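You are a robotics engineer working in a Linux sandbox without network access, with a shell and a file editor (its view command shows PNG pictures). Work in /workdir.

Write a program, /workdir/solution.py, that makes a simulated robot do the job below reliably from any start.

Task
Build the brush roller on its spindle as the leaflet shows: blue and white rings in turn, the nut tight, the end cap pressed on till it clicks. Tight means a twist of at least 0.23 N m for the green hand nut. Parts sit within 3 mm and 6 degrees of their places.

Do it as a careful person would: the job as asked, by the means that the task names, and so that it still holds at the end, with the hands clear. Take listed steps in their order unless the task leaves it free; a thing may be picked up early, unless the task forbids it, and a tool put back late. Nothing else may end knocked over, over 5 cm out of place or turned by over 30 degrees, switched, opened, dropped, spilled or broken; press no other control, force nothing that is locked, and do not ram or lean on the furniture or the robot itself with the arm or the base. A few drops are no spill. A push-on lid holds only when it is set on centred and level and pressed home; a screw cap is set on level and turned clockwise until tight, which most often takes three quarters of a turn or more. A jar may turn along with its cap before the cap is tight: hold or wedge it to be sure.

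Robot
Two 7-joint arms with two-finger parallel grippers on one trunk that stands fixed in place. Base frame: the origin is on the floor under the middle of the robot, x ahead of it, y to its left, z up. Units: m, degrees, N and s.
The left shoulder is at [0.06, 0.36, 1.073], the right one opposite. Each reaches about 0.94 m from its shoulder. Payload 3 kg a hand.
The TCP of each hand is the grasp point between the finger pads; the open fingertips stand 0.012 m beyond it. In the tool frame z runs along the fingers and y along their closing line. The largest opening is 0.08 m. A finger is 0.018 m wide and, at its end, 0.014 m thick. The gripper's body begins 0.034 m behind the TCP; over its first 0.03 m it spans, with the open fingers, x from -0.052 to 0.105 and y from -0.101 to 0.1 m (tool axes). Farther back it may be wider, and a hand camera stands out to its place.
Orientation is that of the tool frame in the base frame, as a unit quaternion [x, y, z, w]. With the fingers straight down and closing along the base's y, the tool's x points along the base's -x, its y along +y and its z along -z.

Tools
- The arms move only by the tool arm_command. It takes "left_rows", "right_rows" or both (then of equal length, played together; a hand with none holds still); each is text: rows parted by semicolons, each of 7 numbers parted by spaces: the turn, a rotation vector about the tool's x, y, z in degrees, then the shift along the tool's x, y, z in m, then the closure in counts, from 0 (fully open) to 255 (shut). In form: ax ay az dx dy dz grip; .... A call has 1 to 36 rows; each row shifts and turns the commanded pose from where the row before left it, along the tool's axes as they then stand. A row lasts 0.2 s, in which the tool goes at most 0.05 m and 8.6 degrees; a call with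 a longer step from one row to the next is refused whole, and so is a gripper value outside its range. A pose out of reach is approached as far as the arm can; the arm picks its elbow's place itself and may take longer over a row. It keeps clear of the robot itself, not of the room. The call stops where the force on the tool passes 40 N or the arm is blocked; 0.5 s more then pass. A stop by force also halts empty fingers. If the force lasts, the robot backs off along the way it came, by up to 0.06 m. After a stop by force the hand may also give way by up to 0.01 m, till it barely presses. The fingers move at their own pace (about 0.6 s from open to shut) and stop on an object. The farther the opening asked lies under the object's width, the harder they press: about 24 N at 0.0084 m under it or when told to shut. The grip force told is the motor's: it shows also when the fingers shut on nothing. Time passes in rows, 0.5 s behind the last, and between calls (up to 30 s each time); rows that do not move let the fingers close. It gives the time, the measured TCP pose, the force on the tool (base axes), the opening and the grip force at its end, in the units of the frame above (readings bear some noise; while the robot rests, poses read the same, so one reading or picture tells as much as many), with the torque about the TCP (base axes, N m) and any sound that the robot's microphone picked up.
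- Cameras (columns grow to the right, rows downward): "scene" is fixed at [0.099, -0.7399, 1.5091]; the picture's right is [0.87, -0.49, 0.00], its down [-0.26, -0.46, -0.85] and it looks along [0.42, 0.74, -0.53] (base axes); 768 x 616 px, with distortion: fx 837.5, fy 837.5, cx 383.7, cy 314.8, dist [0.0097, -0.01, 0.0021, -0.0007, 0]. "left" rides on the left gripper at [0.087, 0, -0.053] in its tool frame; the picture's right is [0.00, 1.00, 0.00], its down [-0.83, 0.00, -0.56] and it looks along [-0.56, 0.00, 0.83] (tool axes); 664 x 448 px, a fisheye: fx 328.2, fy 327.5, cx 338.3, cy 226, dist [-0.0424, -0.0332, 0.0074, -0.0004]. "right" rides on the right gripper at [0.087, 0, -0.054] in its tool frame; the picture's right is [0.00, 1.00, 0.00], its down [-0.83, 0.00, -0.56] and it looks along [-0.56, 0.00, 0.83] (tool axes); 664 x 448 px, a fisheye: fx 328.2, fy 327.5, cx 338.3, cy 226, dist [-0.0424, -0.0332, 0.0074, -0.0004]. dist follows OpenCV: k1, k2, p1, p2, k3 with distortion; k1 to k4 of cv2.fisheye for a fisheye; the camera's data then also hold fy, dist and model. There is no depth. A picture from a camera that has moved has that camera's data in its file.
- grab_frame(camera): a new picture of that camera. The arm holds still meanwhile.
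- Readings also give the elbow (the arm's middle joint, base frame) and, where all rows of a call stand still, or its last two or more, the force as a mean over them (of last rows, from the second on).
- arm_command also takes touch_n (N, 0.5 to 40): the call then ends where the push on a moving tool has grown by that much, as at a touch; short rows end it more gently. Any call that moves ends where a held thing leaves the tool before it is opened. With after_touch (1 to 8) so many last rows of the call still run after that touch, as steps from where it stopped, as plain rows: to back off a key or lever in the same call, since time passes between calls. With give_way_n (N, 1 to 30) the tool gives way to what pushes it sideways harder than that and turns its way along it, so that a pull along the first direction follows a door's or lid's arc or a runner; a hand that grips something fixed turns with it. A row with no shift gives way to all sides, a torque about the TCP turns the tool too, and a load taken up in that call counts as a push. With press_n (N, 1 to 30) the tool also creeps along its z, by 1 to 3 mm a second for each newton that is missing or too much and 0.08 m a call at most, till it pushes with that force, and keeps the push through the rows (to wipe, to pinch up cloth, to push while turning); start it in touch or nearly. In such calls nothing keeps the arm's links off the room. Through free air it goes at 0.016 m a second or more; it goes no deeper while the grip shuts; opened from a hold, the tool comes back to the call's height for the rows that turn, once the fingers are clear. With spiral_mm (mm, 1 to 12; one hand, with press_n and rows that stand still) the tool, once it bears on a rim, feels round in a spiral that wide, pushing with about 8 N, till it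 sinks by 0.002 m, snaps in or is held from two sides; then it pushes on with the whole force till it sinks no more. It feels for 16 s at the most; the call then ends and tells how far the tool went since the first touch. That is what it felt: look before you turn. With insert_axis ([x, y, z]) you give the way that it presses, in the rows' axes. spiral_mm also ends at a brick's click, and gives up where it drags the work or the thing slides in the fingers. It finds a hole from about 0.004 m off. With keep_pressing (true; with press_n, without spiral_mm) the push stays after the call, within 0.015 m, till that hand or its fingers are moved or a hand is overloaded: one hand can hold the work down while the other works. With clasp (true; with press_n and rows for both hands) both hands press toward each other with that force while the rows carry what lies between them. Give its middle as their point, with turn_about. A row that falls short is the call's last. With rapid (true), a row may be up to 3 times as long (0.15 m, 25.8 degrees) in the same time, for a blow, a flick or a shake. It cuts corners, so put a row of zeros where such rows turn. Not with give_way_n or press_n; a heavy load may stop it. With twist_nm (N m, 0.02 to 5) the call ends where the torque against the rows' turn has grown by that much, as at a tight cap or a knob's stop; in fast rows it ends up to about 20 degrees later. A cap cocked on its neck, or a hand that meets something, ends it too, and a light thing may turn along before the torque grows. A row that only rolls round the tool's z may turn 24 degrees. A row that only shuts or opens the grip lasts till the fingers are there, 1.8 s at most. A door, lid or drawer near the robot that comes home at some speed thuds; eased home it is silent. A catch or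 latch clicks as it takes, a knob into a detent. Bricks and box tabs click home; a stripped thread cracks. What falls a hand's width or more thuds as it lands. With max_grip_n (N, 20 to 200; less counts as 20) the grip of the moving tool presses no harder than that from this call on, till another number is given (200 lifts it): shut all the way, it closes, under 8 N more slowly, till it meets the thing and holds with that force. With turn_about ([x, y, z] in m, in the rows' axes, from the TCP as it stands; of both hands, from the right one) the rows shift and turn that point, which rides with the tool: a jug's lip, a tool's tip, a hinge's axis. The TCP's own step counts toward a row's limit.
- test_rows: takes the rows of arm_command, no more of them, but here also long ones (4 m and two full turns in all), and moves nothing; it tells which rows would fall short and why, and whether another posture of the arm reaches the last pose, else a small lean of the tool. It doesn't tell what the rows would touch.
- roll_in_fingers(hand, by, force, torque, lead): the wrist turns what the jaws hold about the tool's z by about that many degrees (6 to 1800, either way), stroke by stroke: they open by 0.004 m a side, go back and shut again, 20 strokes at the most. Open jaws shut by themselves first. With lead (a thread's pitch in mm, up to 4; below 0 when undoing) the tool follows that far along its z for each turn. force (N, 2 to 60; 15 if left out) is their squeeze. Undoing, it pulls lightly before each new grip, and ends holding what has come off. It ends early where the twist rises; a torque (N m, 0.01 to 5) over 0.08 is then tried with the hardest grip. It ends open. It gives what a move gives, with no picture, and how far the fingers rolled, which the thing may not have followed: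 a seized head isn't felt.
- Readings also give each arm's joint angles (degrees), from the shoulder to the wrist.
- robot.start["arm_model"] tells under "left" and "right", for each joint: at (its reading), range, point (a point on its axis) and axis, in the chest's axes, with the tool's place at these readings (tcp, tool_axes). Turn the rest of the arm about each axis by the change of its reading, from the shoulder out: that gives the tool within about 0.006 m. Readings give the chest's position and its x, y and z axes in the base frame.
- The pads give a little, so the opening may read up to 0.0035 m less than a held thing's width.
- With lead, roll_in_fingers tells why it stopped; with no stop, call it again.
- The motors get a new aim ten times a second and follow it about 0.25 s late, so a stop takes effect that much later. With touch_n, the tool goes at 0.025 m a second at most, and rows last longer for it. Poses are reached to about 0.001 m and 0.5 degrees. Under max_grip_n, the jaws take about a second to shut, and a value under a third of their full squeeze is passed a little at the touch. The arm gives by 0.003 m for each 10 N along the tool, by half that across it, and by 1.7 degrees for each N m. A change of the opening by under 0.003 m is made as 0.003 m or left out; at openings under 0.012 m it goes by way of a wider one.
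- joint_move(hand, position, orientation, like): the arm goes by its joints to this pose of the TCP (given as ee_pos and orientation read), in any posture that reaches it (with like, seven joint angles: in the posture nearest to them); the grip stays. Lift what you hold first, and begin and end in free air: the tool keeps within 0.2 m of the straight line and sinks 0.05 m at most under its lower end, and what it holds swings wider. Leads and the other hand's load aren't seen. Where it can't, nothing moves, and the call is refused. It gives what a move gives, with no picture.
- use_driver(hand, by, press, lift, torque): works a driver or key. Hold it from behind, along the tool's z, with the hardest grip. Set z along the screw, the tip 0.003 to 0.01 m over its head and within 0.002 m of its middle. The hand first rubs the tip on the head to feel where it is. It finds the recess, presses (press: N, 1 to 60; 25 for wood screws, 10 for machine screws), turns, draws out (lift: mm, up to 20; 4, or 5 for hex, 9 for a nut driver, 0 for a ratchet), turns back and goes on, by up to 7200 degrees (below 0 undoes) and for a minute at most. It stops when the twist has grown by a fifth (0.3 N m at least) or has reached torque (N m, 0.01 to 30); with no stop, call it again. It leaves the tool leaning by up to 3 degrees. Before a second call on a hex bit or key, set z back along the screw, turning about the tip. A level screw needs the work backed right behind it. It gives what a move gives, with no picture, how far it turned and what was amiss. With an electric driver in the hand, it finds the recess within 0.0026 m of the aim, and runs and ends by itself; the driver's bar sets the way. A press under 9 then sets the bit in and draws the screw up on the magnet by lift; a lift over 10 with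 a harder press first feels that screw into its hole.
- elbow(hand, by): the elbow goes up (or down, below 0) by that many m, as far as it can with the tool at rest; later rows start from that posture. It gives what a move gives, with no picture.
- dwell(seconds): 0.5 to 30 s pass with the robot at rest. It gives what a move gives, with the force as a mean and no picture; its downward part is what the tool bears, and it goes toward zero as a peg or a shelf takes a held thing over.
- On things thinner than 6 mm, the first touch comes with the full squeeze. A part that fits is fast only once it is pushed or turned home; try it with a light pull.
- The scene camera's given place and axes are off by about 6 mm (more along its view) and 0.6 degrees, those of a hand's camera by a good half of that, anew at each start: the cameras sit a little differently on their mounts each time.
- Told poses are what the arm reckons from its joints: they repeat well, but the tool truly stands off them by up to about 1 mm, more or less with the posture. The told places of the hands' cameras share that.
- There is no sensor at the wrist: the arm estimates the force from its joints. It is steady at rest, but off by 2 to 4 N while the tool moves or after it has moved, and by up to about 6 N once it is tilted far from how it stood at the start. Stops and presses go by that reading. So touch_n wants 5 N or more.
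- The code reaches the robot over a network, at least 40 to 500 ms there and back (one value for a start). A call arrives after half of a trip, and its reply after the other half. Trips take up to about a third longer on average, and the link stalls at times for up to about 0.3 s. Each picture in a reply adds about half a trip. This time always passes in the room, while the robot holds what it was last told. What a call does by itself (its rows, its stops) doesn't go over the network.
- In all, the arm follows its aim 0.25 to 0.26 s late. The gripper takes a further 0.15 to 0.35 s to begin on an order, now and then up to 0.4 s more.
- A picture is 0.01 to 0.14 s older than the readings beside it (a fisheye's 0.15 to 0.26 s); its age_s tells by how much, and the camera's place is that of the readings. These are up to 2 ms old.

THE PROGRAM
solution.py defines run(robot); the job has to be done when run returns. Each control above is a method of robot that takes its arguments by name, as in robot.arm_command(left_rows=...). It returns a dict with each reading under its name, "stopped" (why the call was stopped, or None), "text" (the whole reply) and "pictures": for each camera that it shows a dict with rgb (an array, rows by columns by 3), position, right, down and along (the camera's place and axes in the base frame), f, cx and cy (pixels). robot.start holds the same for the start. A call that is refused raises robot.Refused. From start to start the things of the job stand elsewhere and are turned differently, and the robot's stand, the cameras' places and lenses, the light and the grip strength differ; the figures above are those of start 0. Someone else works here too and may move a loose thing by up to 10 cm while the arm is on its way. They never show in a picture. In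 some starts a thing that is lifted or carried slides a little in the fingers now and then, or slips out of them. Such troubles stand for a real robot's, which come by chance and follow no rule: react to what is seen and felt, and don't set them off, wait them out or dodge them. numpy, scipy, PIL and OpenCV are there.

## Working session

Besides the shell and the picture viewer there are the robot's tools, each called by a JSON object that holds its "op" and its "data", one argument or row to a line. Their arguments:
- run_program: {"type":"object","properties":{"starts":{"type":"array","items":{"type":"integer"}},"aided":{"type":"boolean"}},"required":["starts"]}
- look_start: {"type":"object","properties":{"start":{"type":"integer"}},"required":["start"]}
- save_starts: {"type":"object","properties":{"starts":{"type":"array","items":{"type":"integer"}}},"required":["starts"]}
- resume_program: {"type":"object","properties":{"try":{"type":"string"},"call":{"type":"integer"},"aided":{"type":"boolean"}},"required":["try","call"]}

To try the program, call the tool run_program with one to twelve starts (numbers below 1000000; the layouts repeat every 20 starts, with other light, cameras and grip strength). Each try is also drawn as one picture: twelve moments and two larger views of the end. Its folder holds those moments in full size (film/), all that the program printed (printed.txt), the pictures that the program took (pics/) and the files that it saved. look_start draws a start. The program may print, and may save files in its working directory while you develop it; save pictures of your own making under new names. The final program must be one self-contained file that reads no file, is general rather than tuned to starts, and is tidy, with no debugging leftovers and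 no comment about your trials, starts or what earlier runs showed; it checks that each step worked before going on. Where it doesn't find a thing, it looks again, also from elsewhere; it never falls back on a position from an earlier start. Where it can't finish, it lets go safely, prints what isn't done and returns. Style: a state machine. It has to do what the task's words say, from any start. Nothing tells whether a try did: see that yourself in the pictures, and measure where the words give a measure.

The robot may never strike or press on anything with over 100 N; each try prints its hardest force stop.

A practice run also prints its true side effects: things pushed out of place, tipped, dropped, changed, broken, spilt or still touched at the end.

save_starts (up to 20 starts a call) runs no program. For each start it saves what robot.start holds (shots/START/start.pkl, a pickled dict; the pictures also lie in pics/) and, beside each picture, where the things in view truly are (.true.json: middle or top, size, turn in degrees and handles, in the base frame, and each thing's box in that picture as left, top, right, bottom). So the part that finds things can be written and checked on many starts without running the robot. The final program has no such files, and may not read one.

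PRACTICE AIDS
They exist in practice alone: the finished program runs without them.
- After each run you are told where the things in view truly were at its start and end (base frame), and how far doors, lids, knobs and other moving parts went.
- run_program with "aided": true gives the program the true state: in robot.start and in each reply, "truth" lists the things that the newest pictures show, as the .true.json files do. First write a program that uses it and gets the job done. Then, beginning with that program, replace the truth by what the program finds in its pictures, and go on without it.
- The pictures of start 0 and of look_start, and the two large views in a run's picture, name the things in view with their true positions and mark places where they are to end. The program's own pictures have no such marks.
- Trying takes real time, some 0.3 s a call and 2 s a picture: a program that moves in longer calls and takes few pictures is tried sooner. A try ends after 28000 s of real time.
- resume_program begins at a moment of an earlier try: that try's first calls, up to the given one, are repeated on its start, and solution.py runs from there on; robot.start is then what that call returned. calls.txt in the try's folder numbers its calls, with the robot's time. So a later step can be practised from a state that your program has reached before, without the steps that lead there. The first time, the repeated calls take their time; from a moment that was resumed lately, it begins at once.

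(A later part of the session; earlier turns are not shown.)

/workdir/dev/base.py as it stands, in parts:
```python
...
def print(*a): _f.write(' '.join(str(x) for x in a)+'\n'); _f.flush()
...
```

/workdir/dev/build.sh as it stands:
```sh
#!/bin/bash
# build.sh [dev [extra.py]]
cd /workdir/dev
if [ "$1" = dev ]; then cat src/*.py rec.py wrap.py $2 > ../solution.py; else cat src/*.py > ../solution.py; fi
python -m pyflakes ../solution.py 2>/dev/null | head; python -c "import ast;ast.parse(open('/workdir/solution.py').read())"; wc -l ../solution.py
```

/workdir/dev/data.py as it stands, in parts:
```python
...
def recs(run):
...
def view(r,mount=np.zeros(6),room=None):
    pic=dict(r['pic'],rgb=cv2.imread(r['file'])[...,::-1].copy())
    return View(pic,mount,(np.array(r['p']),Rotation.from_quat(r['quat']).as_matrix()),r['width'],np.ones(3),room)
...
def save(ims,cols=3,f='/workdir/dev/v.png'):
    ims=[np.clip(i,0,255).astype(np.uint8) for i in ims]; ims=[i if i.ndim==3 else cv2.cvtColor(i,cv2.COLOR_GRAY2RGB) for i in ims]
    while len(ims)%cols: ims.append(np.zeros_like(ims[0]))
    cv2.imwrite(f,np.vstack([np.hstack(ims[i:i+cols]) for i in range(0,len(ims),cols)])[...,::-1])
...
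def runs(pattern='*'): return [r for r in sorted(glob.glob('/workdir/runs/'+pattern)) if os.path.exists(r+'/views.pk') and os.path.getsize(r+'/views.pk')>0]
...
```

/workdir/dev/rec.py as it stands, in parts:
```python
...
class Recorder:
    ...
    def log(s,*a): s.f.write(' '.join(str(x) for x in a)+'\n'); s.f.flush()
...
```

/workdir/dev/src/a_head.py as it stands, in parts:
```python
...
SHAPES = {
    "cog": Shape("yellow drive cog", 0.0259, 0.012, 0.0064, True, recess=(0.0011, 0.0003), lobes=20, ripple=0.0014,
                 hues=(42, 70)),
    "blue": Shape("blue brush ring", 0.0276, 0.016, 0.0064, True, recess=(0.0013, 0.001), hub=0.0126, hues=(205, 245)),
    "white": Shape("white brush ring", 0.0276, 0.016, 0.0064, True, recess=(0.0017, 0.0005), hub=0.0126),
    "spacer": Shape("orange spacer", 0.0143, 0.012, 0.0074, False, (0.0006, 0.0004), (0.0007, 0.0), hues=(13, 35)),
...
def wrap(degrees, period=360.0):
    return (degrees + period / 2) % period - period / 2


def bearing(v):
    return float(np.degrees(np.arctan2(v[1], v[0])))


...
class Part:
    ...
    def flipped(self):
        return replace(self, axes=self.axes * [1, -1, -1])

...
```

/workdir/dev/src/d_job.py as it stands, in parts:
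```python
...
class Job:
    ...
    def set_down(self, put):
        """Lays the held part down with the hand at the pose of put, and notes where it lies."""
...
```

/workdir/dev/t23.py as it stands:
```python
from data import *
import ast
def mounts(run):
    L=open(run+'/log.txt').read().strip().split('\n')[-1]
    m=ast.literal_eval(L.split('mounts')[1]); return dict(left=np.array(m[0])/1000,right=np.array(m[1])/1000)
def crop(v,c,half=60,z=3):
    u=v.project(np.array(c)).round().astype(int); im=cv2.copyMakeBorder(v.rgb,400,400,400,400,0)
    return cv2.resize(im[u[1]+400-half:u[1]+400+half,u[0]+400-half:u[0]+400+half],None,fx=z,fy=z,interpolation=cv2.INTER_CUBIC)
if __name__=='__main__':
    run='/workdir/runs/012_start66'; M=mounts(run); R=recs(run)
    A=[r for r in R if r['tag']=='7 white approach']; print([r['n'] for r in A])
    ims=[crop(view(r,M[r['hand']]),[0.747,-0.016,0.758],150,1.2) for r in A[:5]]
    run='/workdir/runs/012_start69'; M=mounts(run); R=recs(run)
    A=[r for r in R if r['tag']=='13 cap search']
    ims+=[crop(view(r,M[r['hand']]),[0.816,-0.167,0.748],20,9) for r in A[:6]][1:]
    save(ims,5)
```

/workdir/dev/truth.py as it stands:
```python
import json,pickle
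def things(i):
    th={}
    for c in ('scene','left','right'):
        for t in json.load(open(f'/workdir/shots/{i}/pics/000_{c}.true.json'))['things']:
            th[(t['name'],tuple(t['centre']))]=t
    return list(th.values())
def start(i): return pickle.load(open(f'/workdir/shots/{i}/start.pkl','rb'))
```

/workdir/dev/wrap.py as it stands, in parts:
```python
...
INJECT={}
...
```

```bash
cd /workdir/dev && cat > tyaw.py <<'EOF'
from data import *
for run in sum([runs(a) for a in sys.argv[1:]],[]):
    R=recs(run); out=[]; seen=set()
    for r in R[::-1]:
        i,k,s=r['tag'].split()
        if s!='check' or i in seen or not SHAPES[k].keyed: continue
        T=[t for t in r['truth'] if k in t['name'].replace('brush','') and 'stand' not in t['name'] and t['centre'][2]>0.785]
        S=[t['yaw'] for t in r['truth'] if 'stand' in t['name']]
        if not T or not S: continue
        seen.add(i); t=max(T,key=lambda t:t['centre'][2]); out.append(f"{k[0]}{wrap(t['yaw']-S[0],60):+.0f}")
    print(run[-12:],' '.join(out[::-1]))
EOF
python tyaw.py '012*' '01[567]*'
```

```text
/012_start43 c+0 b+0 w+0 b+0 w+1 b+0 d+1
/012_start57 c+0 b-1 w+0 b+0 w+0 b-1 d-1
/012_start66 c+0 b+0 w+0 b+0 w+0 b+0 d+0
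/012_start69 c+0 b+0 w+0 b+0 w-1 b-1 d+1
/012_start71 c+1 b+0 w+1 b+0 w+0 b+0 d+1
/012_start79 c+0 b+0 w+0 b-1 w+0 b+0 d+0
015_start107 c-1 b-1 w+1 b+1 w+0 b+0 d+1
015_start109 c+0 b+0 w+0 b+0 w+0 b+0 d+0
015_start111 c+0 b+0 w+0 b+0 w+0 b+0 d+1
015_start117 c+0 b+0 w-1 b+1 w+0 b+1 d+0
/015_start66 c+0 b+0 w+0 b+0 w+0 b+0 d+0
/015_start69 c+0 b+0 w+0 b-1 w+0 b+0 d+1
016_start100 c-1 b-1 w+1 b+0 w+0 b+0 d-1
016_start101 c+0 b-1 w+0 b+0 w+0 b+0 d-1
016_start102 c+0 b-2 w+0 b+0 w+0 b+2 d+1
016_start103 c+0 b+0 w-1 b+6 w+0 b+0 d+0
016_start104 c+0 b+0 w+0 b+0 w+0 b+1 d+0
016_start117 c+0 b+1 w-1 b+0 w+0 b-1 d+0
017_start105 c+0 b+1 w+0 b+0 w+0 d+0
017_start108 c+0 b-1 w+0 b+0 w+0 b+0 d+2
017_start110 c+0 b+0 w+0 b+1 w-1 b+0 d+1
017_start112 c+0 b+0 w-1 b+0 w+0 d+0
```

```bash
cd /workdir/dev && sed -n '/5 blue choose 1$/,/5 blue next/p' ../runs/016_start103/log.txt | grep -v "look\|====" | cut -c1-190; python - <<'EOF'
from t23 import *
run='/workdir/runs/016_start103'; M=mounts(run); ims=[]
for r in recs(run):
    if r['tag'] in('5 blue align','5 blue check'):
        T=[t for t in r['truth'] if 'blue' in t['name'] and t['centre'][2]>0.85]; print(r['n'],T[0]['centre'],T[0]['yaw'],T[0]['tilt'],round(bearing(Rotation.from_quat(r['quat']).as_matrix()[:,1])-90,1))
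        ims.append(crop(view(r,M[r['hand']]),T[0]['centre'],110,1.7))
save(ims,3)
EOF
```

```text
   plan_grasp 0.2s blue [0.5947, 0.2018, 0.7579] tilt=0 q=0.61 -> left yaw=-20 lean=0 open=0.071 cost=0.0 put=None
   plan_grasp 0.3s blue [0.4695, 0.3001, 0.7482] tilt=0 q=0.65 -> left yaw=-10 lean=0 open=0.071 cost=0.0 put=None
#160 304s r join p=[0.4199, -0.5203, 1.1] e=[0.1, -0.2, 0.1] F=[-1.4, -1.0, -2.2] Mz=0.0 w=0.08 g=0.1  
#161 307s l join p=[0.5949, 0.2015, 1.0638] e=[-20.0, 0.0, 0.2] F=[0.8, -0.3, -0.5] Mz=0.09 w=0.0798 g=0.3  
#162 309s l  p=[0.5949, 0.2019, 1.0638] e=[-20.0, -0.1, -0.5] F=[1.6, -1.0, -0.7] Mz=0.13 w=0.0708 g=0.0  
#164 312s l  p=[0.5942, 0.203, 0.8531] e=[-20.0, 0.0, 0.1] F=[0.8, -0.5, -0.5] Mz=0.21 w=0.0708 g=0.1  
#166 315s l  p=[0.5952, 0.2018, 0.7984] e=[-20.1, 0.0, 0.1] F=[0.9, -0.8, -0.8] Mz=-0.14 w=0.0708 g=0.0  
   identify 0.2s blue [0.5955, 0.2025, 0.7589] tilt=0 q=0.59 err=[0.5, 0.5, 0.9] tilt=0 
#168 318s l {'touch_n': 7} p=[0.5952, 0.2029, 0.7639] e=[-20.0, 0.0, 0.1] F=[1.5, -1.6, -0.7] Mz=0.05 w=0.0708 g=0.0  
#169 320s l  p=[0.595, 0.2028, 0.7639] e=[-19.6, 0.0, 0.1] F=[0.7, -0.1, -0.5] Mz=0.04 w=0.0552 g=26.5  
#170 323s l  p=[0.5945, 0.2018, 1.0635] e=[-20.0, 0.0, 0.1] F=[0.6, 0.6, -1.9] Mz=0.05 w=0.0552 g=26.5  
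#171 325s l join p=[0.603, 0.1028, 1.0636] e=[-34.7, -0.1, 0.1] F=[0.5, -0.6, -1.7] Mz=-0.09 w=0.0552 g=26.1  
#172 327s l  p=[0.6383, 0.0394, 1.0168] e=[-35.2, 0.2, -0.2] F=[0.7, -0.1, -1.6] Mz=0.08 w=0.0552 g=26.6  
#174 329s l  p=[0.6826, 0.1021, 1.0172] e=[-34.7, -0.3, -0.0] F=[1.3, -0.8, -1.3] Mz=0.15 w=0.0552 g=25.5  
   fit_part 0.1s held [-0.4, 0.6, 4.7] d=[0.1, 0.6, -0.3] pitch=0.5 q=0.50 err=[0.3, 0.3, 1.5] tilt=0
   track_stand 0.1s [0.6401, 0.0852, 0.7507] yaw=0.0
   fit_spindle 0.1s [0.6404, 0.0853, 0.751] q=0.36 shift=[0.4, 0.1, 0.3]
#176 332s l  p=[0.6393, 0.086, 1.006] e=[-35.2, 0.5, 0.2] F=[1.0, -0.4, -1.4] Mz=-0.02 w=0.0547 g=24.5  
#177 333s l  p=[0.6407, 0.0849, 0.9988] e=[-35.2, 0.5, 0.2] F=[0.7, -1.9, -1.3] Mz=0.03 w=0.0547 g=24.8  
#178 334s l  p=[0.6397, 0.0854, 0.9886] e=[-34.6, 0.3, -0.3] F=[1.0, -1.2, -0.9] Mz=0.15 w=0.0547 g=25.0  
#179 337s l {'touch_n': 6} p=[0.639, 0.0854, 0.9506] e=[-34.6, 0.3, -0.3] F=[0.4, -1.5, -0.7] Mz=-0.01 w=0.0547 g=24.9 STOP  the force on the tool changed by as much as was asked 
#180 341s l {'press_n': 8, 'insert_axis': [-0.005, 0.006, 1.0], 'spiral_mm': 3} p=[0.6406, 0.0856, 0.9386] e=[-34.6, 0.2, -0.4] F=[0.9, -0.9, 0.2] Mz=0.04 w=0.0547 g=24.8 STOP  it sank and b
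#181 343s l  p=[0.6406, 0.0856, 0.9386] e=[-34.6, 0.2, -0.4] F=[1.2, -0.7, -0.4] Mz=0.05 w=0.0717 g=0.0  
#182 344s l  p=[0.6404, 0.0856, 1.0233] e=[-34.6, 0.2, -0.4] F=[1.7, -0.9, -1.8] Mz=0.0 w=0.0717 g=0.0  
#183 346s l  p=[0.6406, 0.0855, 1.0635] e=[-34.6, 0.2, -0.4] F=[0.5, -0.9, -1.7] Mz=-0.07 w=0.0798 g=0.0  
#184 347s l join p=[0.5773, 0.1156, 1.0637] e=[-25.2, -0.0, -0.1] F=[1.2, -1.2, -1.2] Mz=0.08 w=0.0798 g=0.1  
#185 349s l  p=[0.5774, 0.1155, 1.0639] e=[-25.3, -0.0, -0.1] F=[1.7, -1.3, -1.4] Mz=0.07 w=0.0798 g=0.1  
   track_stand 0.0s [0.6404, 0.0853, 0.7507] yaw=0.1
   find_on_spindle 0.1s blue [0.64, 0.0846, 0.8619] tilt=0 q=0.44 like=0.92 proud=-0.7 err=[-0.0, -0.4, -0.1] tilt=0
173 [0.638, 0.039, 1.011] -31.0 0 -35.2
175 [0.683, 0.102, 1.011] -30.0 0 -34.7
186 [0.64, 0.085, 0.862] -24.0 0 -25.3
```

View /workdir/dev/v.png

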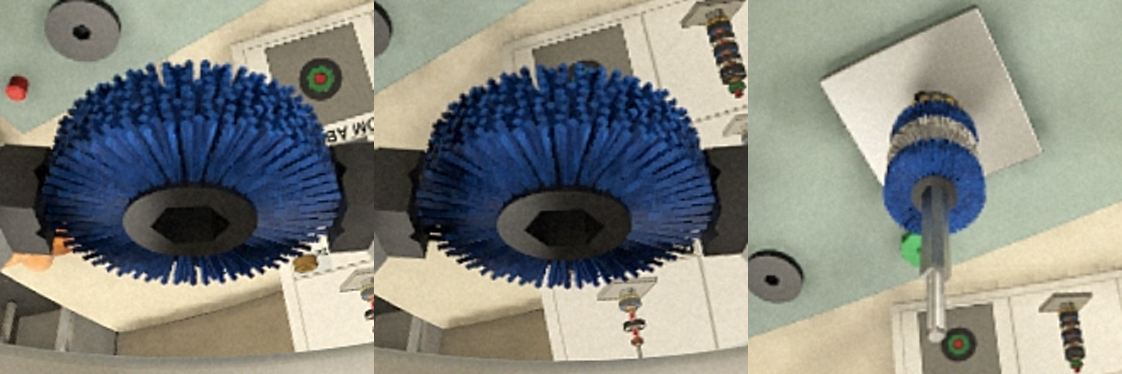

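```bash
cd /workdir/dev && cat > inj4.py <<'EOF'

_twr=true_way_round
def _hook(job,state,n,S={'todo':[12,13]}):
    G=globals()
    if state=='choose' and 'on' not in S:
        if not S['todo']: job.step=14; return job.finish
        S['on']='flip'; job.step=S['todo'].pop(0); job.runs=Counter(); job.runs['search']+=1; job.failed_grasps=[]
        p=[p for p in job.room.parts if p.kind==job.kind][0]; p.axes=p.flipped().axes
        G['true_way_round']=lambda p,v:(_twr(p.flipped(),v)).flipped()
    if state=='choose' and S['on']=='flip':
        P=[p for p in job.room.parts if p.kind==job.kind]
        if P and P[0].tilt<20: S['on']='test'; G['true_way_round']=_twr; job.robot.log('   INJECT flipped NONE'); job.runs=Counter(); job.runs['search']+=1
    if state=='align':
        job.robot.log('   INJECT at align',S['on'],[t['tilt'] for t in job.robot.truth if job.kind in t['name']])
        job.set_down(job.grasp); del S['on']; return job.choose
INJECT['hook']=_hook
EOF
./build.sh dev inj4.py
```

```text
1882 ../solution.py
```

{"op": "run_program", "data": {
  "starts": [116,118],
  "aided": true
}}

```text
start 116: the program ran to its end; ended at 352 s after 180 calls; force stops 0; side effects: none; picture: runs/019_start116/film.png
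truly, at the start (base frame, m): yellow drive cog middle [0.626, 0.357, 0.756], turned -95.0 degrees; stiff blue brush ring middle [0.522, 0.317, 0.753], turned -28.0 degrees; orange spacer middle [0.661, 0.273, 0.756], turned 63.0 degrees; soft white brush ring middle [0.649, -0.04, 0.758], turned 33.0 degrees; orange spacer middle [0.772, 0.367, 0.756], turned 141.0 degrees; stiff blue brush ring middle [0.744, 0.252, 0.758], turned 57.0 degrees; orange spacer middle [0.595, 0.087, 0.756], turned -19.0 degrees; soft white brush ring middle [0.652, -0.134, 0.758], turned -4.0 degrees; orange spacer middle [0.816, 0.012, 0.756], turned 48.0 degrees; stiff blue brush ring middle [0.536, 0.409, 0.755], turned -16.0 degrees; black guard disc middle [0.736, -0.059, 0.754], turned 170.0 degrees; brass bush middle [0.785, 0.173, 0.756], turned -109.0 degrees; green hand nut middle [0.76, -0.158, 0.757], turned -93.0 degrees; red end cap middle [0.8, -0.107, 0.757], turned -114.0 degrees; spindle stand middle [0.69, 0.085, 0.861], turned -90.0 degrees; scrubber roller kit board middle [0.69, 0.085, 0.745], turned -90.0 degrees
truly, at the end (base frame, m): yellow drive cog middle [0.626, 0.357, 0.756], turned -95.0 degrees; stiff blue brush ring middle [0.522, 0.317, 0.753], turned -28.0 degrees; orange spacer middle [0.661, 0.273, 0.756], turned 63.0 degrees; soft white brush ring middle [0.649, -0.04, 0.758], turned 33.0 degrees; orange spacer middle [0.772, 0.367, 0.756], turned 141.0 degrees; stiff blue brush ring middle [0.744, 0.252, 0.758], turned 57.0 degrees; orange spacer middle [0.595, 0.087, 0.756], turned -19.0 degrees; soft white brush ring middle [0.652, -0.134, 0.758], turned -4.0 degrees; orange spacer middle [0.816, 0.012, 0.756], turned 48.0 degrees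; stiff blue brush ring middle [0.536, 0.409, 0.755], turned -16.0 degrees; black guard disc middle [0.736, -0.059, 0.754], turned 170.0 degrees; brass bush middle [0.785, 0.173, 0.756], turned -109.0 degrees; green hand nut middle [0.766, -0.163, 0.757], turned -69.0 degrees; red end cap middle [0.799, -0.108, 0.757], turned -113.0 degrees
The red end cap slipped from the fingers.
The brush roller is built.

start 118: the program ran to its end; ended at 442 s after 239 calls; force stops 0; side effects: none; picture: runs/019_start118/film.png
truly, at the start (base frame, m): yellow drive cog middle [0.747, 0.089, 0.756], turned 109.0 degrees; stiff blue brush ring middle [0.641, 0.297, 0.758], turned 86.0 degrees; orange spacer middle [0.677, 0.172, 0.756], turned 16.0 degrees; soft white brush ring middle [0.573, -0.163, 0.758], turned -77.0 degrees; orange spacer middle [0.621, 0.171, 0.756], turned 113.0 degrees; stiff blue brush ring middle [0.748, 0.196, 0.758], turned 0.0 degrees; orange spacer middle [0.777, -0.225, 0.756], turned -31.0 degrees; soft white brush ring middle [0.7, -0.238, 0.758], turned -49.0 degrees; orange spacer middle [0.586, -0.287, 0.756], turned -134.0 degrees; stiff blue brush ring middle [0.475, 0.285, 0.753], turned -19.0 degrees; black guard disc middle [0.658, -0.135, 0.754], turned 60.0 degrees; brass bush middle [0.681, 0.235, 0.756], turned -42.0 degrees; green hand nut middle [0.754, -0.085, 0.757], turned 108.0 degrees; red end cap middle [0.536, -0.076, 0.757], turned -172.0 degrees; spindle stand middle [0.64, -0.015, 0.861], turned -90.0 degrees; scrubber roller kit board middle [0.64, -0.015, 0.745], turned -90.0 degrees
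truly, at the end (base frame, m): yellow drive cog middle [0.747, 0.089, 0.756], turned 109.0 degrees; stiff blue brush ring middle [0.641, 0.297, 0.758], turned 86.0 degrees; orange spacer middle [0.677, 0.172, 0.756], turned 16.0 degrees; soft white brush ring middle [0.573, -0.163, 0.758], turned -77.0 degrees; orange spacer middle [0.621, 0.171, 0.756], turned 113.0 degrees; stiff blue brush ring middle [0.748, 0.196, 0.758], turned 0.0 degrees; orange spacer middle [0.777, -0.225, 0.756], turned -31.0 degrees; soft white brush ring middle [0.701, -0.238, 0.758], turned -49.0 degrees; orange spacer middle [0.586, -0.287, 0.756], turned -134.0 degrees; stiff blue brush ring middle [0.475, 0.285, 0.753], turned -19.0 degrees; black guard disc middle [0.658, -0.135, 0.754], turned 60.0 degrees; brass bush middle [0.681, 0.235, 0.756], turned -42.0 degrees; green hand nut middle [0.618, -0.23, 0.757], turned 29.0 degrees; red end cap middle [0.556, -0.235, 0.757], turned -74.0 degrees
The brush roller is built.
```

```bash
cd /workdir/dev; for s in 116 118; do sed -n '/nut choose 1$/,$p' ../runs/019_start$s/log.txt | grep "plan_grasp\|INJECT\|identify\|Error\|GONE\|STOP" | cut -c1-125 | sed 's/ q=.* ->/ ->/; s/open=.*put/put/; s/\[0\.[0-9, .-]*\]//' | grep -v "identify [0-9.]*s \(blue\|white\|spacer\|cog\|disc\|bush\)"; echo; done
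```

```text
   plan_grasp 0.1s nut  tilt=90 -> right yaw=-220 lean=66 put=52
   still_there 0.1s GONE
   identify 0.2s nut  tilt=90 q=0.50 err=[-0.6, 0.2, -0.3] tilt=90
   plan_grasp 0.1s nut  tilt=90 -> right yaw=-39 lean=60 put=52
   identify 0.4s nut  tilt=90 q=0.54 err=[0.3, -0.7, 0.6] tilt=90
   plan_grasp 0.1s nut  tilt=90 -> right yaw=-220 lean=66 put=52
   identify 0.4s nut  tilt=90 q=0.47 err=[0.1, -0.1, 0.2] tilt=90
   INJECT flipped NONE
   plan_grasp 0.3s nut  tilt=0 -> right yaw=40 lean=0 put=None
   identify 0.4s nut  tilt=0 q=0.47 err=[-0.0, -0.8, -2.1] tilt=180
   plan_grasp 0.7s nut  tilt=180 -> right yaw=70 lean=150 put=52
   identify 0.1s nut  tilt=0 q=0.45 err=[-0.1, -1.3, -1.9] tilt=180
   plan_grasp 0.1s nut  tilt=90 -> right yaw=-220 lean=66 put=52
   still_there 0.1s GONE
   identify 0.2s nut  tilt=90 q=0.44 err=[2.4, -2.4, -0.2] tilt=90
   plan_grasp 0.1s nut  tilt=90 -> right yaw=-40 lean=66 put=52
   identify 0.4s nut  tilt=90 q=0.51 err=[3.0, -3.1, 0.3] tilt=90
   plan_grasp 0.1s nut  tilt=90 -> right yaw=-218 lean=66 put=52
   identify 0.4s nut  tilt=90 q=0.43 err=[2.5, -2.6, 0.4] tilt=90
   plan_grasp 0.3s nut  tilt=0 -> right yaw=40 lean=-0 put=None
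   identify 0.5s nut  tilt=0 q=0.52 err=[-0.2, -0.9, 1.0] tilt=0
   INJECT at align test [0]
   plan_grasp 0.8s cap  tilt=180 -> right yaw=40 lean=150 put=52
   identify 0.3s cap  tilt=0 q=0.63 err=[-0.5, -0.9, 1.1] tilt=0
#153 303s r  p= e=[40.2, -29.9, 0.2] F=[0.7, -0.7, 1.6] Mz=0.04 w=0.0 g=30.0 STOP  the held thing le
   identify 0.5s cap  tilt=0 q=0.64 err=[0.4, -0.7, 0.4] tilt=0
   INJECT flipped NONE
   plan_grasp 0.3s cap  tilt=0 -> right yaw=20 lean=0 put=None
   identify 0.4s cap  tilt=0 q=0.63 err=[0.5, -1.0, 0.9] tilt=0
   INJECT at align test [0]

   plan_grasp 0.1s nut  tilt=90 -> right yaw=-60 lean=74 put=52
   identify 0.4s nut  tilt=90 q=0.48 err=[1.4, -2.2, -1.7] tilt=90
   INJECT flipped NONE
   plan_grasp 0.2s nut  tilt=0 -> right yaw=0 lean=-0 put=None
   still_there 0.1s GONE
   identify 0.2s nut  tilt=0 q=0.52 err=[-0.7, 1.2, -0.0] tilt=180
   plan_grasp 0.2s nut  tilt=0 -> right yaw=10 lean=0 put=None
   identify 0.3s nut  tilt=0 q=0.47 err=[-1.0, 1.1, -3.4] tilt=180
   plan_grasp 0.5s nut  tilt=180 -> right yaw=30 lean=150 put=52
   identify 0.1s nut  tilt=0 q=0.47 err=[-1.3, 0.1, -3.9] tilt=180
#84 156s r  p= e=[-60.1, 52.1, 0.0] F=[-0.9, 1.1, -0.9] Mz=0.21 w=0.0 g=18.3 STOP  the held thing le
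   identify 0.5s nut  tilt=0 q=0.49 err=[-0.1, 1.5, -1.8] tilt=180
   plan_grasp 0.2s nut  tilt=0 -> right yaw=-260 lean=0 put=None
   identify 0.1s nut  tilt=0 q=0.46 err=[-0.4, -0.6, -2.0] tilt=180
   plan_grasp 0.5s nut  tilt=180 -> right yaw=-260 lean=150 put=52
   identify 0.1s nut  tilt=0 q=0.46 err=[-0.4, -0.6, -3.1] tilt=180
#120 224s r {'touch_n': 7} p= e=[-59.5, 51.9, 0.6] F=[-0.2, 2.3, 2.2] Mz=0.44 w=0.035 g=35.5 STOP  t
   plan_grasp 0.1s nut  tilt=90 -> right yaw=-60 lean=74 put=52
   identify 0.4s nut  tilt=90 q=0.52 err=[-0.0, 1.0, -1.0] tilt=90
   plan_grasp 0.2s nut  tilt=0 -> right yaw=0 lean=-0 put=None
   identify 0.5s nut  tilt=0 q=0.51 err=[-0.5, 1.5, -1.0] tilt=0
   INJECT at align test [0]
   plan_grasp 0.5s cap  tilt=180 -> right yaw=30 lean=150 put=52
   identify 0.3s cap  tilt=0 q=0.61 err=[-0.9, 0.8, -0.3] tilt=0
   plan_grasp 0.1s cap  tilt=90 -> left yaw=-100 lean=66 put=52
   identify 0.3s cap  tilt=90 q=0.61 err=[1.5, 2.6, 1.6] tilt=90
   INJECT flipped NONE
   plan_grasp 0.1s cap  tilt=0 -> left yaw=-20 lean=0 put=None
   identify 0.4s cap  tilt=0 q=0.60 err=[1.2, 1.3, 3.0] tilt=180
   plan_grasp 0.5s cap  tilt=180 -> left yaw=-90 lean=150 put=52
   identify 0.3s cap  tilt=0 q=0.57 err=[1.0, -0.3, 1.9] tilt=180
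   plan_grasp 0.1s cap  tilt=90 -> right yaw=40 lean=60 put=52
   identify 0.3s cap  tilt=90 q=0.62 err=[0.7, 2.0, -0.6] tilt=90
   plan_grasp 0.2s cap  tilt=0 -> right yaw=20 lean=0 put=None
   identify 0.3s cap  tilt=0 q=0.61 err=[-0.7, 0.9, -1.0] tilt=0
   INJECT at align test [0]
```

```bash
cd /workdir && cat dev/build.sh && wc -l dev/src/*
```

```text
#!/bin/bash
# build.sh [dev [extra.py]]
cd /workdir/dev
if [ "$1" = dev ]; then cat src/*.py rec.py wrap.py $2 > ../solution.py; else cat src/*.py > ../solution.py; fi
python -m pyflakes ../solution.py 2>/dev/null | head; python -c "import ast;ast.parse(open('/workdir/solution.py').read())"; wc -l ../solution.py
  157 dev/src/a_head.py
  147 dev/src/b_view.py
  225 dev/src/b_vz_fit.py
  322 dev/src/c_motion.py
  170 dev/src/c_survey.py
  157 dev/src/c_tparts.py
  192 dev/src/c_uplan.py
  422 dev/src/d_job.py
 1792 total
```

```bash
cd /workdir && cat dev/src/a_head.py dev/src/b_view.py
```

```text
"""Builds the brush roller on its spindle.

A state machine: survey the table with the hand cameras, then for each part in the
leaflet's order find it, grasp it, thread it on the spindle, fasten it and check it.
Lengths are metres, angles degrees, poses are in the robot's base frame.
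"""
from collections import Counter, namedtuple
from dataclasses import dataclass, field, replace
from functools import lru_cache
from itertools import product

import cv2
import numpy as np
from scipy.optimize import least_squares
from scipy.spatial import cKDTree
from scipy.spatial.transform import Rotation

# ---------------------------------------------------------------- the kit

# bore: half its width; chamfers and recess (of the rim behind the face): at the bottom and at the top
Shape = namedtuple("Shape", "label radius height bore keyed chamfers recess hub lobes ripple hues",
                   defaults=(False, (0.0002, 0.0002), (0.0, 0.0), 0.0, 0, 0.0, None))
SHAPES = {
    "cog": Shape("yellow drive cog", 0.0259, 0.012, 0.0064, True, recess=(0.0011, 0.0003), lobes=20, ripple=0.0014,
                 hues=(42, 70)),
    "blue": Shape("blue brush ring", 0.0276, 0.016, 0.0064, True, recess=(0.0013, 0.001), hub=0.0126, hues=(205, 245)),
    "white": Shape("white brush ring", 0.0276, 0.016, 0.0064, True, recess=(0.0017, 0.0005), hub=0.0126),
    "spacer": Shape("orange spacer", 0.0143, 0.012, 0.0074, False, (0.0006, 0.0004), (0.0007, 0.0), hues=(13, 35)),
    "disc": Shape("black guard disc", 0.0277, 0.009, 0.0064, True),
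    "bush": Shape("brass bush", 0.0117, 0.012, 0.0042, False, (0.0006, 0.0004), (0.0006, 0.0), hues=(35, 62)),
    "nut": Shape("green hand nut", 0.0177, 0.015, 0.0039, False, (0.0008, 0.0006), (0.0035, 0.0), lobes=8,
                 ripple=0.0014, hues=(110, 155)),
    "cap": Shape("red end cap", 0.0082, 0.015, 0.0, False, (0.0002, 0.0015), (0.0005, 0.0), hues=(-20, 13)),
}
ORDER = ("cog", "blue", "spacer", "white", "spacer", "blue", "spacer", "white",
         "spacer", "blue", "disc", "bush", "nut", "cap")
ONE_WAY_UP = ("nut", "cap")
NUT_BOSS = 0.0088

BOARD_HALF = np.array([0.14, 0.33])
BOARD_THICKNESS, BOARD_BEVEL = 0.010, 0.0023
PLATE_HALF = 0.06
PLATE_TOP, COLLAR_TOP, SHOULDER, TIP = 0.014, 0.036, 0.187, 0.223  # over the stand's foot
COLLAR_RADIUS, SHAFT_FLATS, STUD_RADIUS = 0.018, 0.006, 0.004

# ---------------------------------------------------------------- the gripper

FINGERTIP, PALM, FINGER_HALF, FINGER_THICKNESS, MAX_OPENING = 0.012, 0.034, 0.009, 0.014, 0.08
CAMERA = np.array([0.087, 0.0, -0.053])
TOUCH = 6  # N

UP = np.array([0.0, 0.0, 1.0])
FINGERS_DOWN = np.diag([-1.0, 1.0, -1.0])


# ---------------------------------------------------------------- geometry

def unit(v):
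    v = np.asarray(v, float)
    return v / (np.linalg.norm(v, axis=-1, keepdims=True) + 1e-12)


def turn(rotvec):
    return cv2.Rodrigues(np.asarray(rotvec, float).reshape(3, 1))[0]


def rotvec(R):
    return Rotation.from_matrix(R).as_rotvec()


def about_z(degrees):
    return turn(UP * np.radians(degrees))


def swing(a, b):
    """The shortest rotation that takes direction a to direction b."""
    axis = np.cross(a, b)
    if np.linalg.norm(axis) < 1e-9 and a @ b < 0:
        axis = np.cross(a, [0.6, 0.8, 0.1])
    return turn(unit(axis) * np.arccos(np.clip(a @ b, -1, 1)))


def angle(a, b):
    return float(np.degrees(np.arccos(np.clip(unit(a) @ unit(b), -1, 1))))


def turn_between(Ra, Rb):
    return float(np.degrees(np.linalg.norm(rotvec(Ra.T @ Rb))))


def wrap(degrees, period=360.0):
    return (degrees + period / 2) % period - period / 2


def bearing(v):
    return float(np.degrees(np.arctan2(v[1], v[0])))


def pointing_down(yaw, lean=0.0):
    """Tool axes with the fingers down; a positive lean raises the camera's side."""
    return about_z(yaw) @ FINGERS_DOWN @ turn([0, np.radians(lean), 0])


def between(pose_a, pose_b, step, step_degrees):
    """Poses along the straight way from a to b, without a itself."""
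    (pa, Ra), (pb, Rb) = pose_a, pose_b
    w = rotvec(Ra.T @ Rb)
    n = int(np.ceil(max(1, np.linalg.norm(pb - pa) / step, turn_between(Ra, Rb) / step_degrees)))
    return [(pa + (pb - pa) * i / n, Ra @ turn(w * i / n)) for i in range(1, n + 1)]


@dataclass(eq=False)
class Part:
    """A part's pose: the third column of axes is its axis, the first points at a bore's corner."""
    kind: str
    centre: np.ndarray
    axes: np.ndarray = field(default_factory=lambda: np.eye(3))
    quality: float = 0.0

    @property
    def shape(self):
        return SHAPES[self.kind]

    @property
    def axis(self):
        return self.axes[:, 2]

    @property
    def tilt(self):
        """By how much it is turned from standing the right way up."""
        tilt = angle(self.axis, UP)
        return tilt if self.kind in ONE_WAY_UP else min(tilt, 180 - tilt)

    def half_extent(self, direction):
        along = abs(self.axis @ direction)
        return self.shape.height / 2 * along + self.shape.radius * np.sqrt(max(0, 1 - along ** 2))

    def flipped(self):
        return replace(self, axes=self.axes * [1, -1, -1])

    def seen_from(self, p, R):
        return replace(self, centre=R.T @ (self.centre - p), axes=R.T @ self.axes)

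    def carried_to(self, p, R):
        return replace(self, centre=p + R @ self.centre, axes=R @ self.axes)


@dataclass
class Stand:
    """The spindle stand; yaw points at a corner of the hexagonal shaft."""
    foot: np.ndarray
    yaw: float

    def at(self, height):
        return self.foot + UP * height


# ---------------------------------------------------------------- pictures

OPPONENTS = np.array([[1 / 3, 1.2, 0.6], [1 / 3, -1.2, 0.6], [1 / 3, 0, -1.2]], np.float32)


@lru_cache(maxsize=16)
def colour_slopes(view, blur):
    shade = np.log(view.rgb.astype(np.float32) + 20) @ OPPONENTS
    shade = cv2.GaussianBlur(shade, (0, 0), blur) * np.float32(np.hypot(blur, 0.8) * 2.5)
    return [cv2.Sobel(shade, -1, *order, scale=1 / 8) for order in ((1, 0), (0, 1))]


class View:
    """A hand camera's picture with its fisheye model and its corrected pose."""

    def __init__(self, picture, mount, tool, opening, gain, room):
        self.rgb = np.asarray(picture["rgb"])
        self.focal = np.array([picture["f"], picture["fy"]], float)
        self.middle = np.array([picture["cx"], picture["cy"]], float)
        self.dist = np.array(picture["dist"], float)
        told = Rotation.from_matrix(np.array([picture["right"], picture["down"], picture["along"]]).T).as_matrix()
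        self.told = np.array(picture["position"], float), told
        self.tool, self.opening, self.gain, self.room = tool, opening, gain, room
        self._smooth = cv2.GaussianBlur(self.rgb, (0, 0), 0.8)
        self.remount(mount)

    def remount(self, mount):
        self.origin = self.told[0] + self.told[1] @ mount[:3]
        self.R = self.told[1] @ turn(mount[3:])

    def _stretch(self, theta):
        t, k = theta * theta, self.dist
        return 1 + t * (k[0] + t * (k[1] + t * (k[2] + t * k[3])))

    def project(self, points):
        q = (points - self.origin) @ self.R
        r = np.hypot(q[..., 0], q[..., 1]) + 1e-12
        theta = np.minimum(np.arctan2(r, q[..., 2]), 1.5)
        return q[..., :2] * (theta * self._stretch(theta) / r)[..., None] * self.focal + self.middle

    def local_rays(self, pixels):
        m = (np.asarray(pixels, float) - self.middle) / self.focal
        bent = np.linalg.norm(m, axis=-1) + 1e-12
        theta = bent
        for _ in range(12):
            theta = bent / self._stretch(theta)
        return np.concatenate([m * (np.sin(theta) / bent)[..., None], np.cos(theta)[..., None]], -1)

    def rays(self, pixels):
        return self.local_rays(pixels) @ self.R.T

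    def sees(self, points):
        """Which points fall in the picture, clear of the gripper's own fingers and body."""
        u, v = np.moveaxis(self.project(points), -1, 0)
        rows, columns = self.rgb.shape[:2]
        inside = (u > 2) & (u < columns - 3) & (v > 2) & (v < rows - 3)
        return inside & self.is_open(unit(points - self.origin), np.linalg.norm(points - self.origin, axis=-1))

    def uncovered(self, points):
        return ~self.room.step_hides(self.origin, points)

    def is_open(self, rays, reach=1.0):
        """Which rays lie within the lens's circle and pass the gripper on their way."""
        p, R = self.tool
        d, o = rays @ R, (self.origin - p) @ R
        free = rays @ self.R[:, 2] > np.cos(np.radians(53))
        for x in (-FINGER_HALF - 0.003, FINGER_HALF + 0.003):
            way = (x - o[0]) / np.minimum(d[..., 0], -1e-6)
            at = o + d * way[..., None]
            out, z = np.abs(at[..., 1]) - self.opening / 2, at[..., 2]
            finger = (z < FINGERTIP + 0.004) & (out > -0.003) & (out < FINGER_THICKNESS + 0.004 + 0.8 * np.maximum(0, -z))
            free &= (way > reach - 0.016) | ~finger & (z > -PALM + 0.008)
        return free

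    def open_mask(self):
        rows, columns = self.rgb.shape[:2]
        return self.is_open(self.rays(np.mgrid[0:columns, 0:rows].T))

    def colours(self, points):
        """The white-balanced colours at a list or a grid of points."""
        pixels = self.project(points).astype(np.float32).reshape(len(points), -1, 2)
        found = cv2.remap(self._smooth, pixels, None, cv2.INTER_LINEAR)
        return (found * self.gain).astype(np.float32).reshape(points.shape)

    def edge_strength(self, pixels, normals, blur):
        """How plainly, from 0 to 1, the colour changes across the normals at these pixels."""
        across, down = (cv2.remap(slope, pixels.astype(np.float32), None, cv2.INTER_LINEAR)
                        for slope in colour_slopes(self, blur))
        step = across * normals[..., :1] + down * normals[..., 1:]
        step = np.sqrt(np.einsum("...i,...i->...", step, step))
        return step / (step + 0.5)


# ---------------------------------------------------------------- calibrating the cameras

def matched_rays(views):
    """Features seen in two views: the views' numbers and the two rays in the cameras' axes."""
    sift, matcher = cv2.SIFT_create(contrastThreshold=0.02, enable_precise_upscale=True), cv2.BFMatcher()
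    features = []
    for view in views:
        grey = cv2.cvtColor(view.rgb, cv2.COLOR_RGB2GRAY)
        keys, marks = sift.detectAndCompute(grey, cv2.erode(view.open_mask().astype(np.uint8), np.ones((7, 7))))
        features.append((view.local_rays(np.array([key.pt for key in keys]).reshape(-1, 2)), marks))
    pairs = []
    for a, (rays_a, marks_a) in enumerate(features):
        for b, (rays_b, marks_b) in enumerate(features[:a]):
            if min(len(rays_a), len(rays_b)) < 10:
                continue
            normal = unit(np.cross(views[b].origin - views[a].origin, rays_a @ views[a].R.T))
            allowed = np.abs(normal @ views[b].R @ rays_b.T) < 0.04
            for best in matcher.knnMatch(marks_a, marks_b, k=2, mask=allowed.astype(np.uint8)):
                if len(best) == 2 and best[0].distance < min(0.7 * best[1].distance, 260):
                    pairs.append([a, b, *rays_a[best[0].queryIdx], *rays_b[best[0].trainIdx]])
    return np.array(pairs).reshape(-1, 8)


def triangulate(views, pairs):
    """Where the paired rays meet, by what angle they miss each other, and the angle between them."""
    origins, axes = np.array([v.origin for v in views]), np.array([v.R for v in views])
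    a, b = pairs[:, 0].astype(int), pairs[:, 1].astype(int)
    da, db = np.einsum("nij,nj->ni", axes[a], pairs[:, 2:5]), np.einsum("nij,nj->ni", axes[b], pairs[:, 5:8])
    base, normal = origins[b] - origins[a], np.cross(da, db)
    spread = np.linalg.norm(normal, axis=1) + 1e-9
    depth = np.sum(np.cross(base, db) * normal, 1) / spread ** 2
    lever = np.hypot(np.linalg.norm(np.cross(base, da), axis=1), np.linalg.norm(np.cross(base, db), axis=1))
    return origins[a] + da * depth[:, None], np.sum(base * normal, 1) / lever, np.where(depth > 0.05, spread, 0)


def calibrate(views):
    """Finds how a hand's camera truly sits on its mount; also gives the points that it saw."""
    pairs = matched_rays(views)
    pairs = pairs[triangulate(views, pairs)[2] > 0.03]
    usual = np.array([0.003] * 3 + [0.005] * 3)

    def misses(mount):
        for view in views:
            view.remount(mount)
        return np.r_[triangulate(views, pairs)[1] / 0.001, 0.5 * mount / usual]

    mount = np.zeros(6)
    for scale in (6.0, 2.0, 0.8):
        mount = least_squares(misses, mount, loss="cauchy", f_scale=scale, x_scale=usual).x
    fits = np.abs(misses(mount)[:-6]) < 1.5
    points, _, spread = triangulate(views, pairs)
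    return mount, points[fits & (spread > 0.2)]
```

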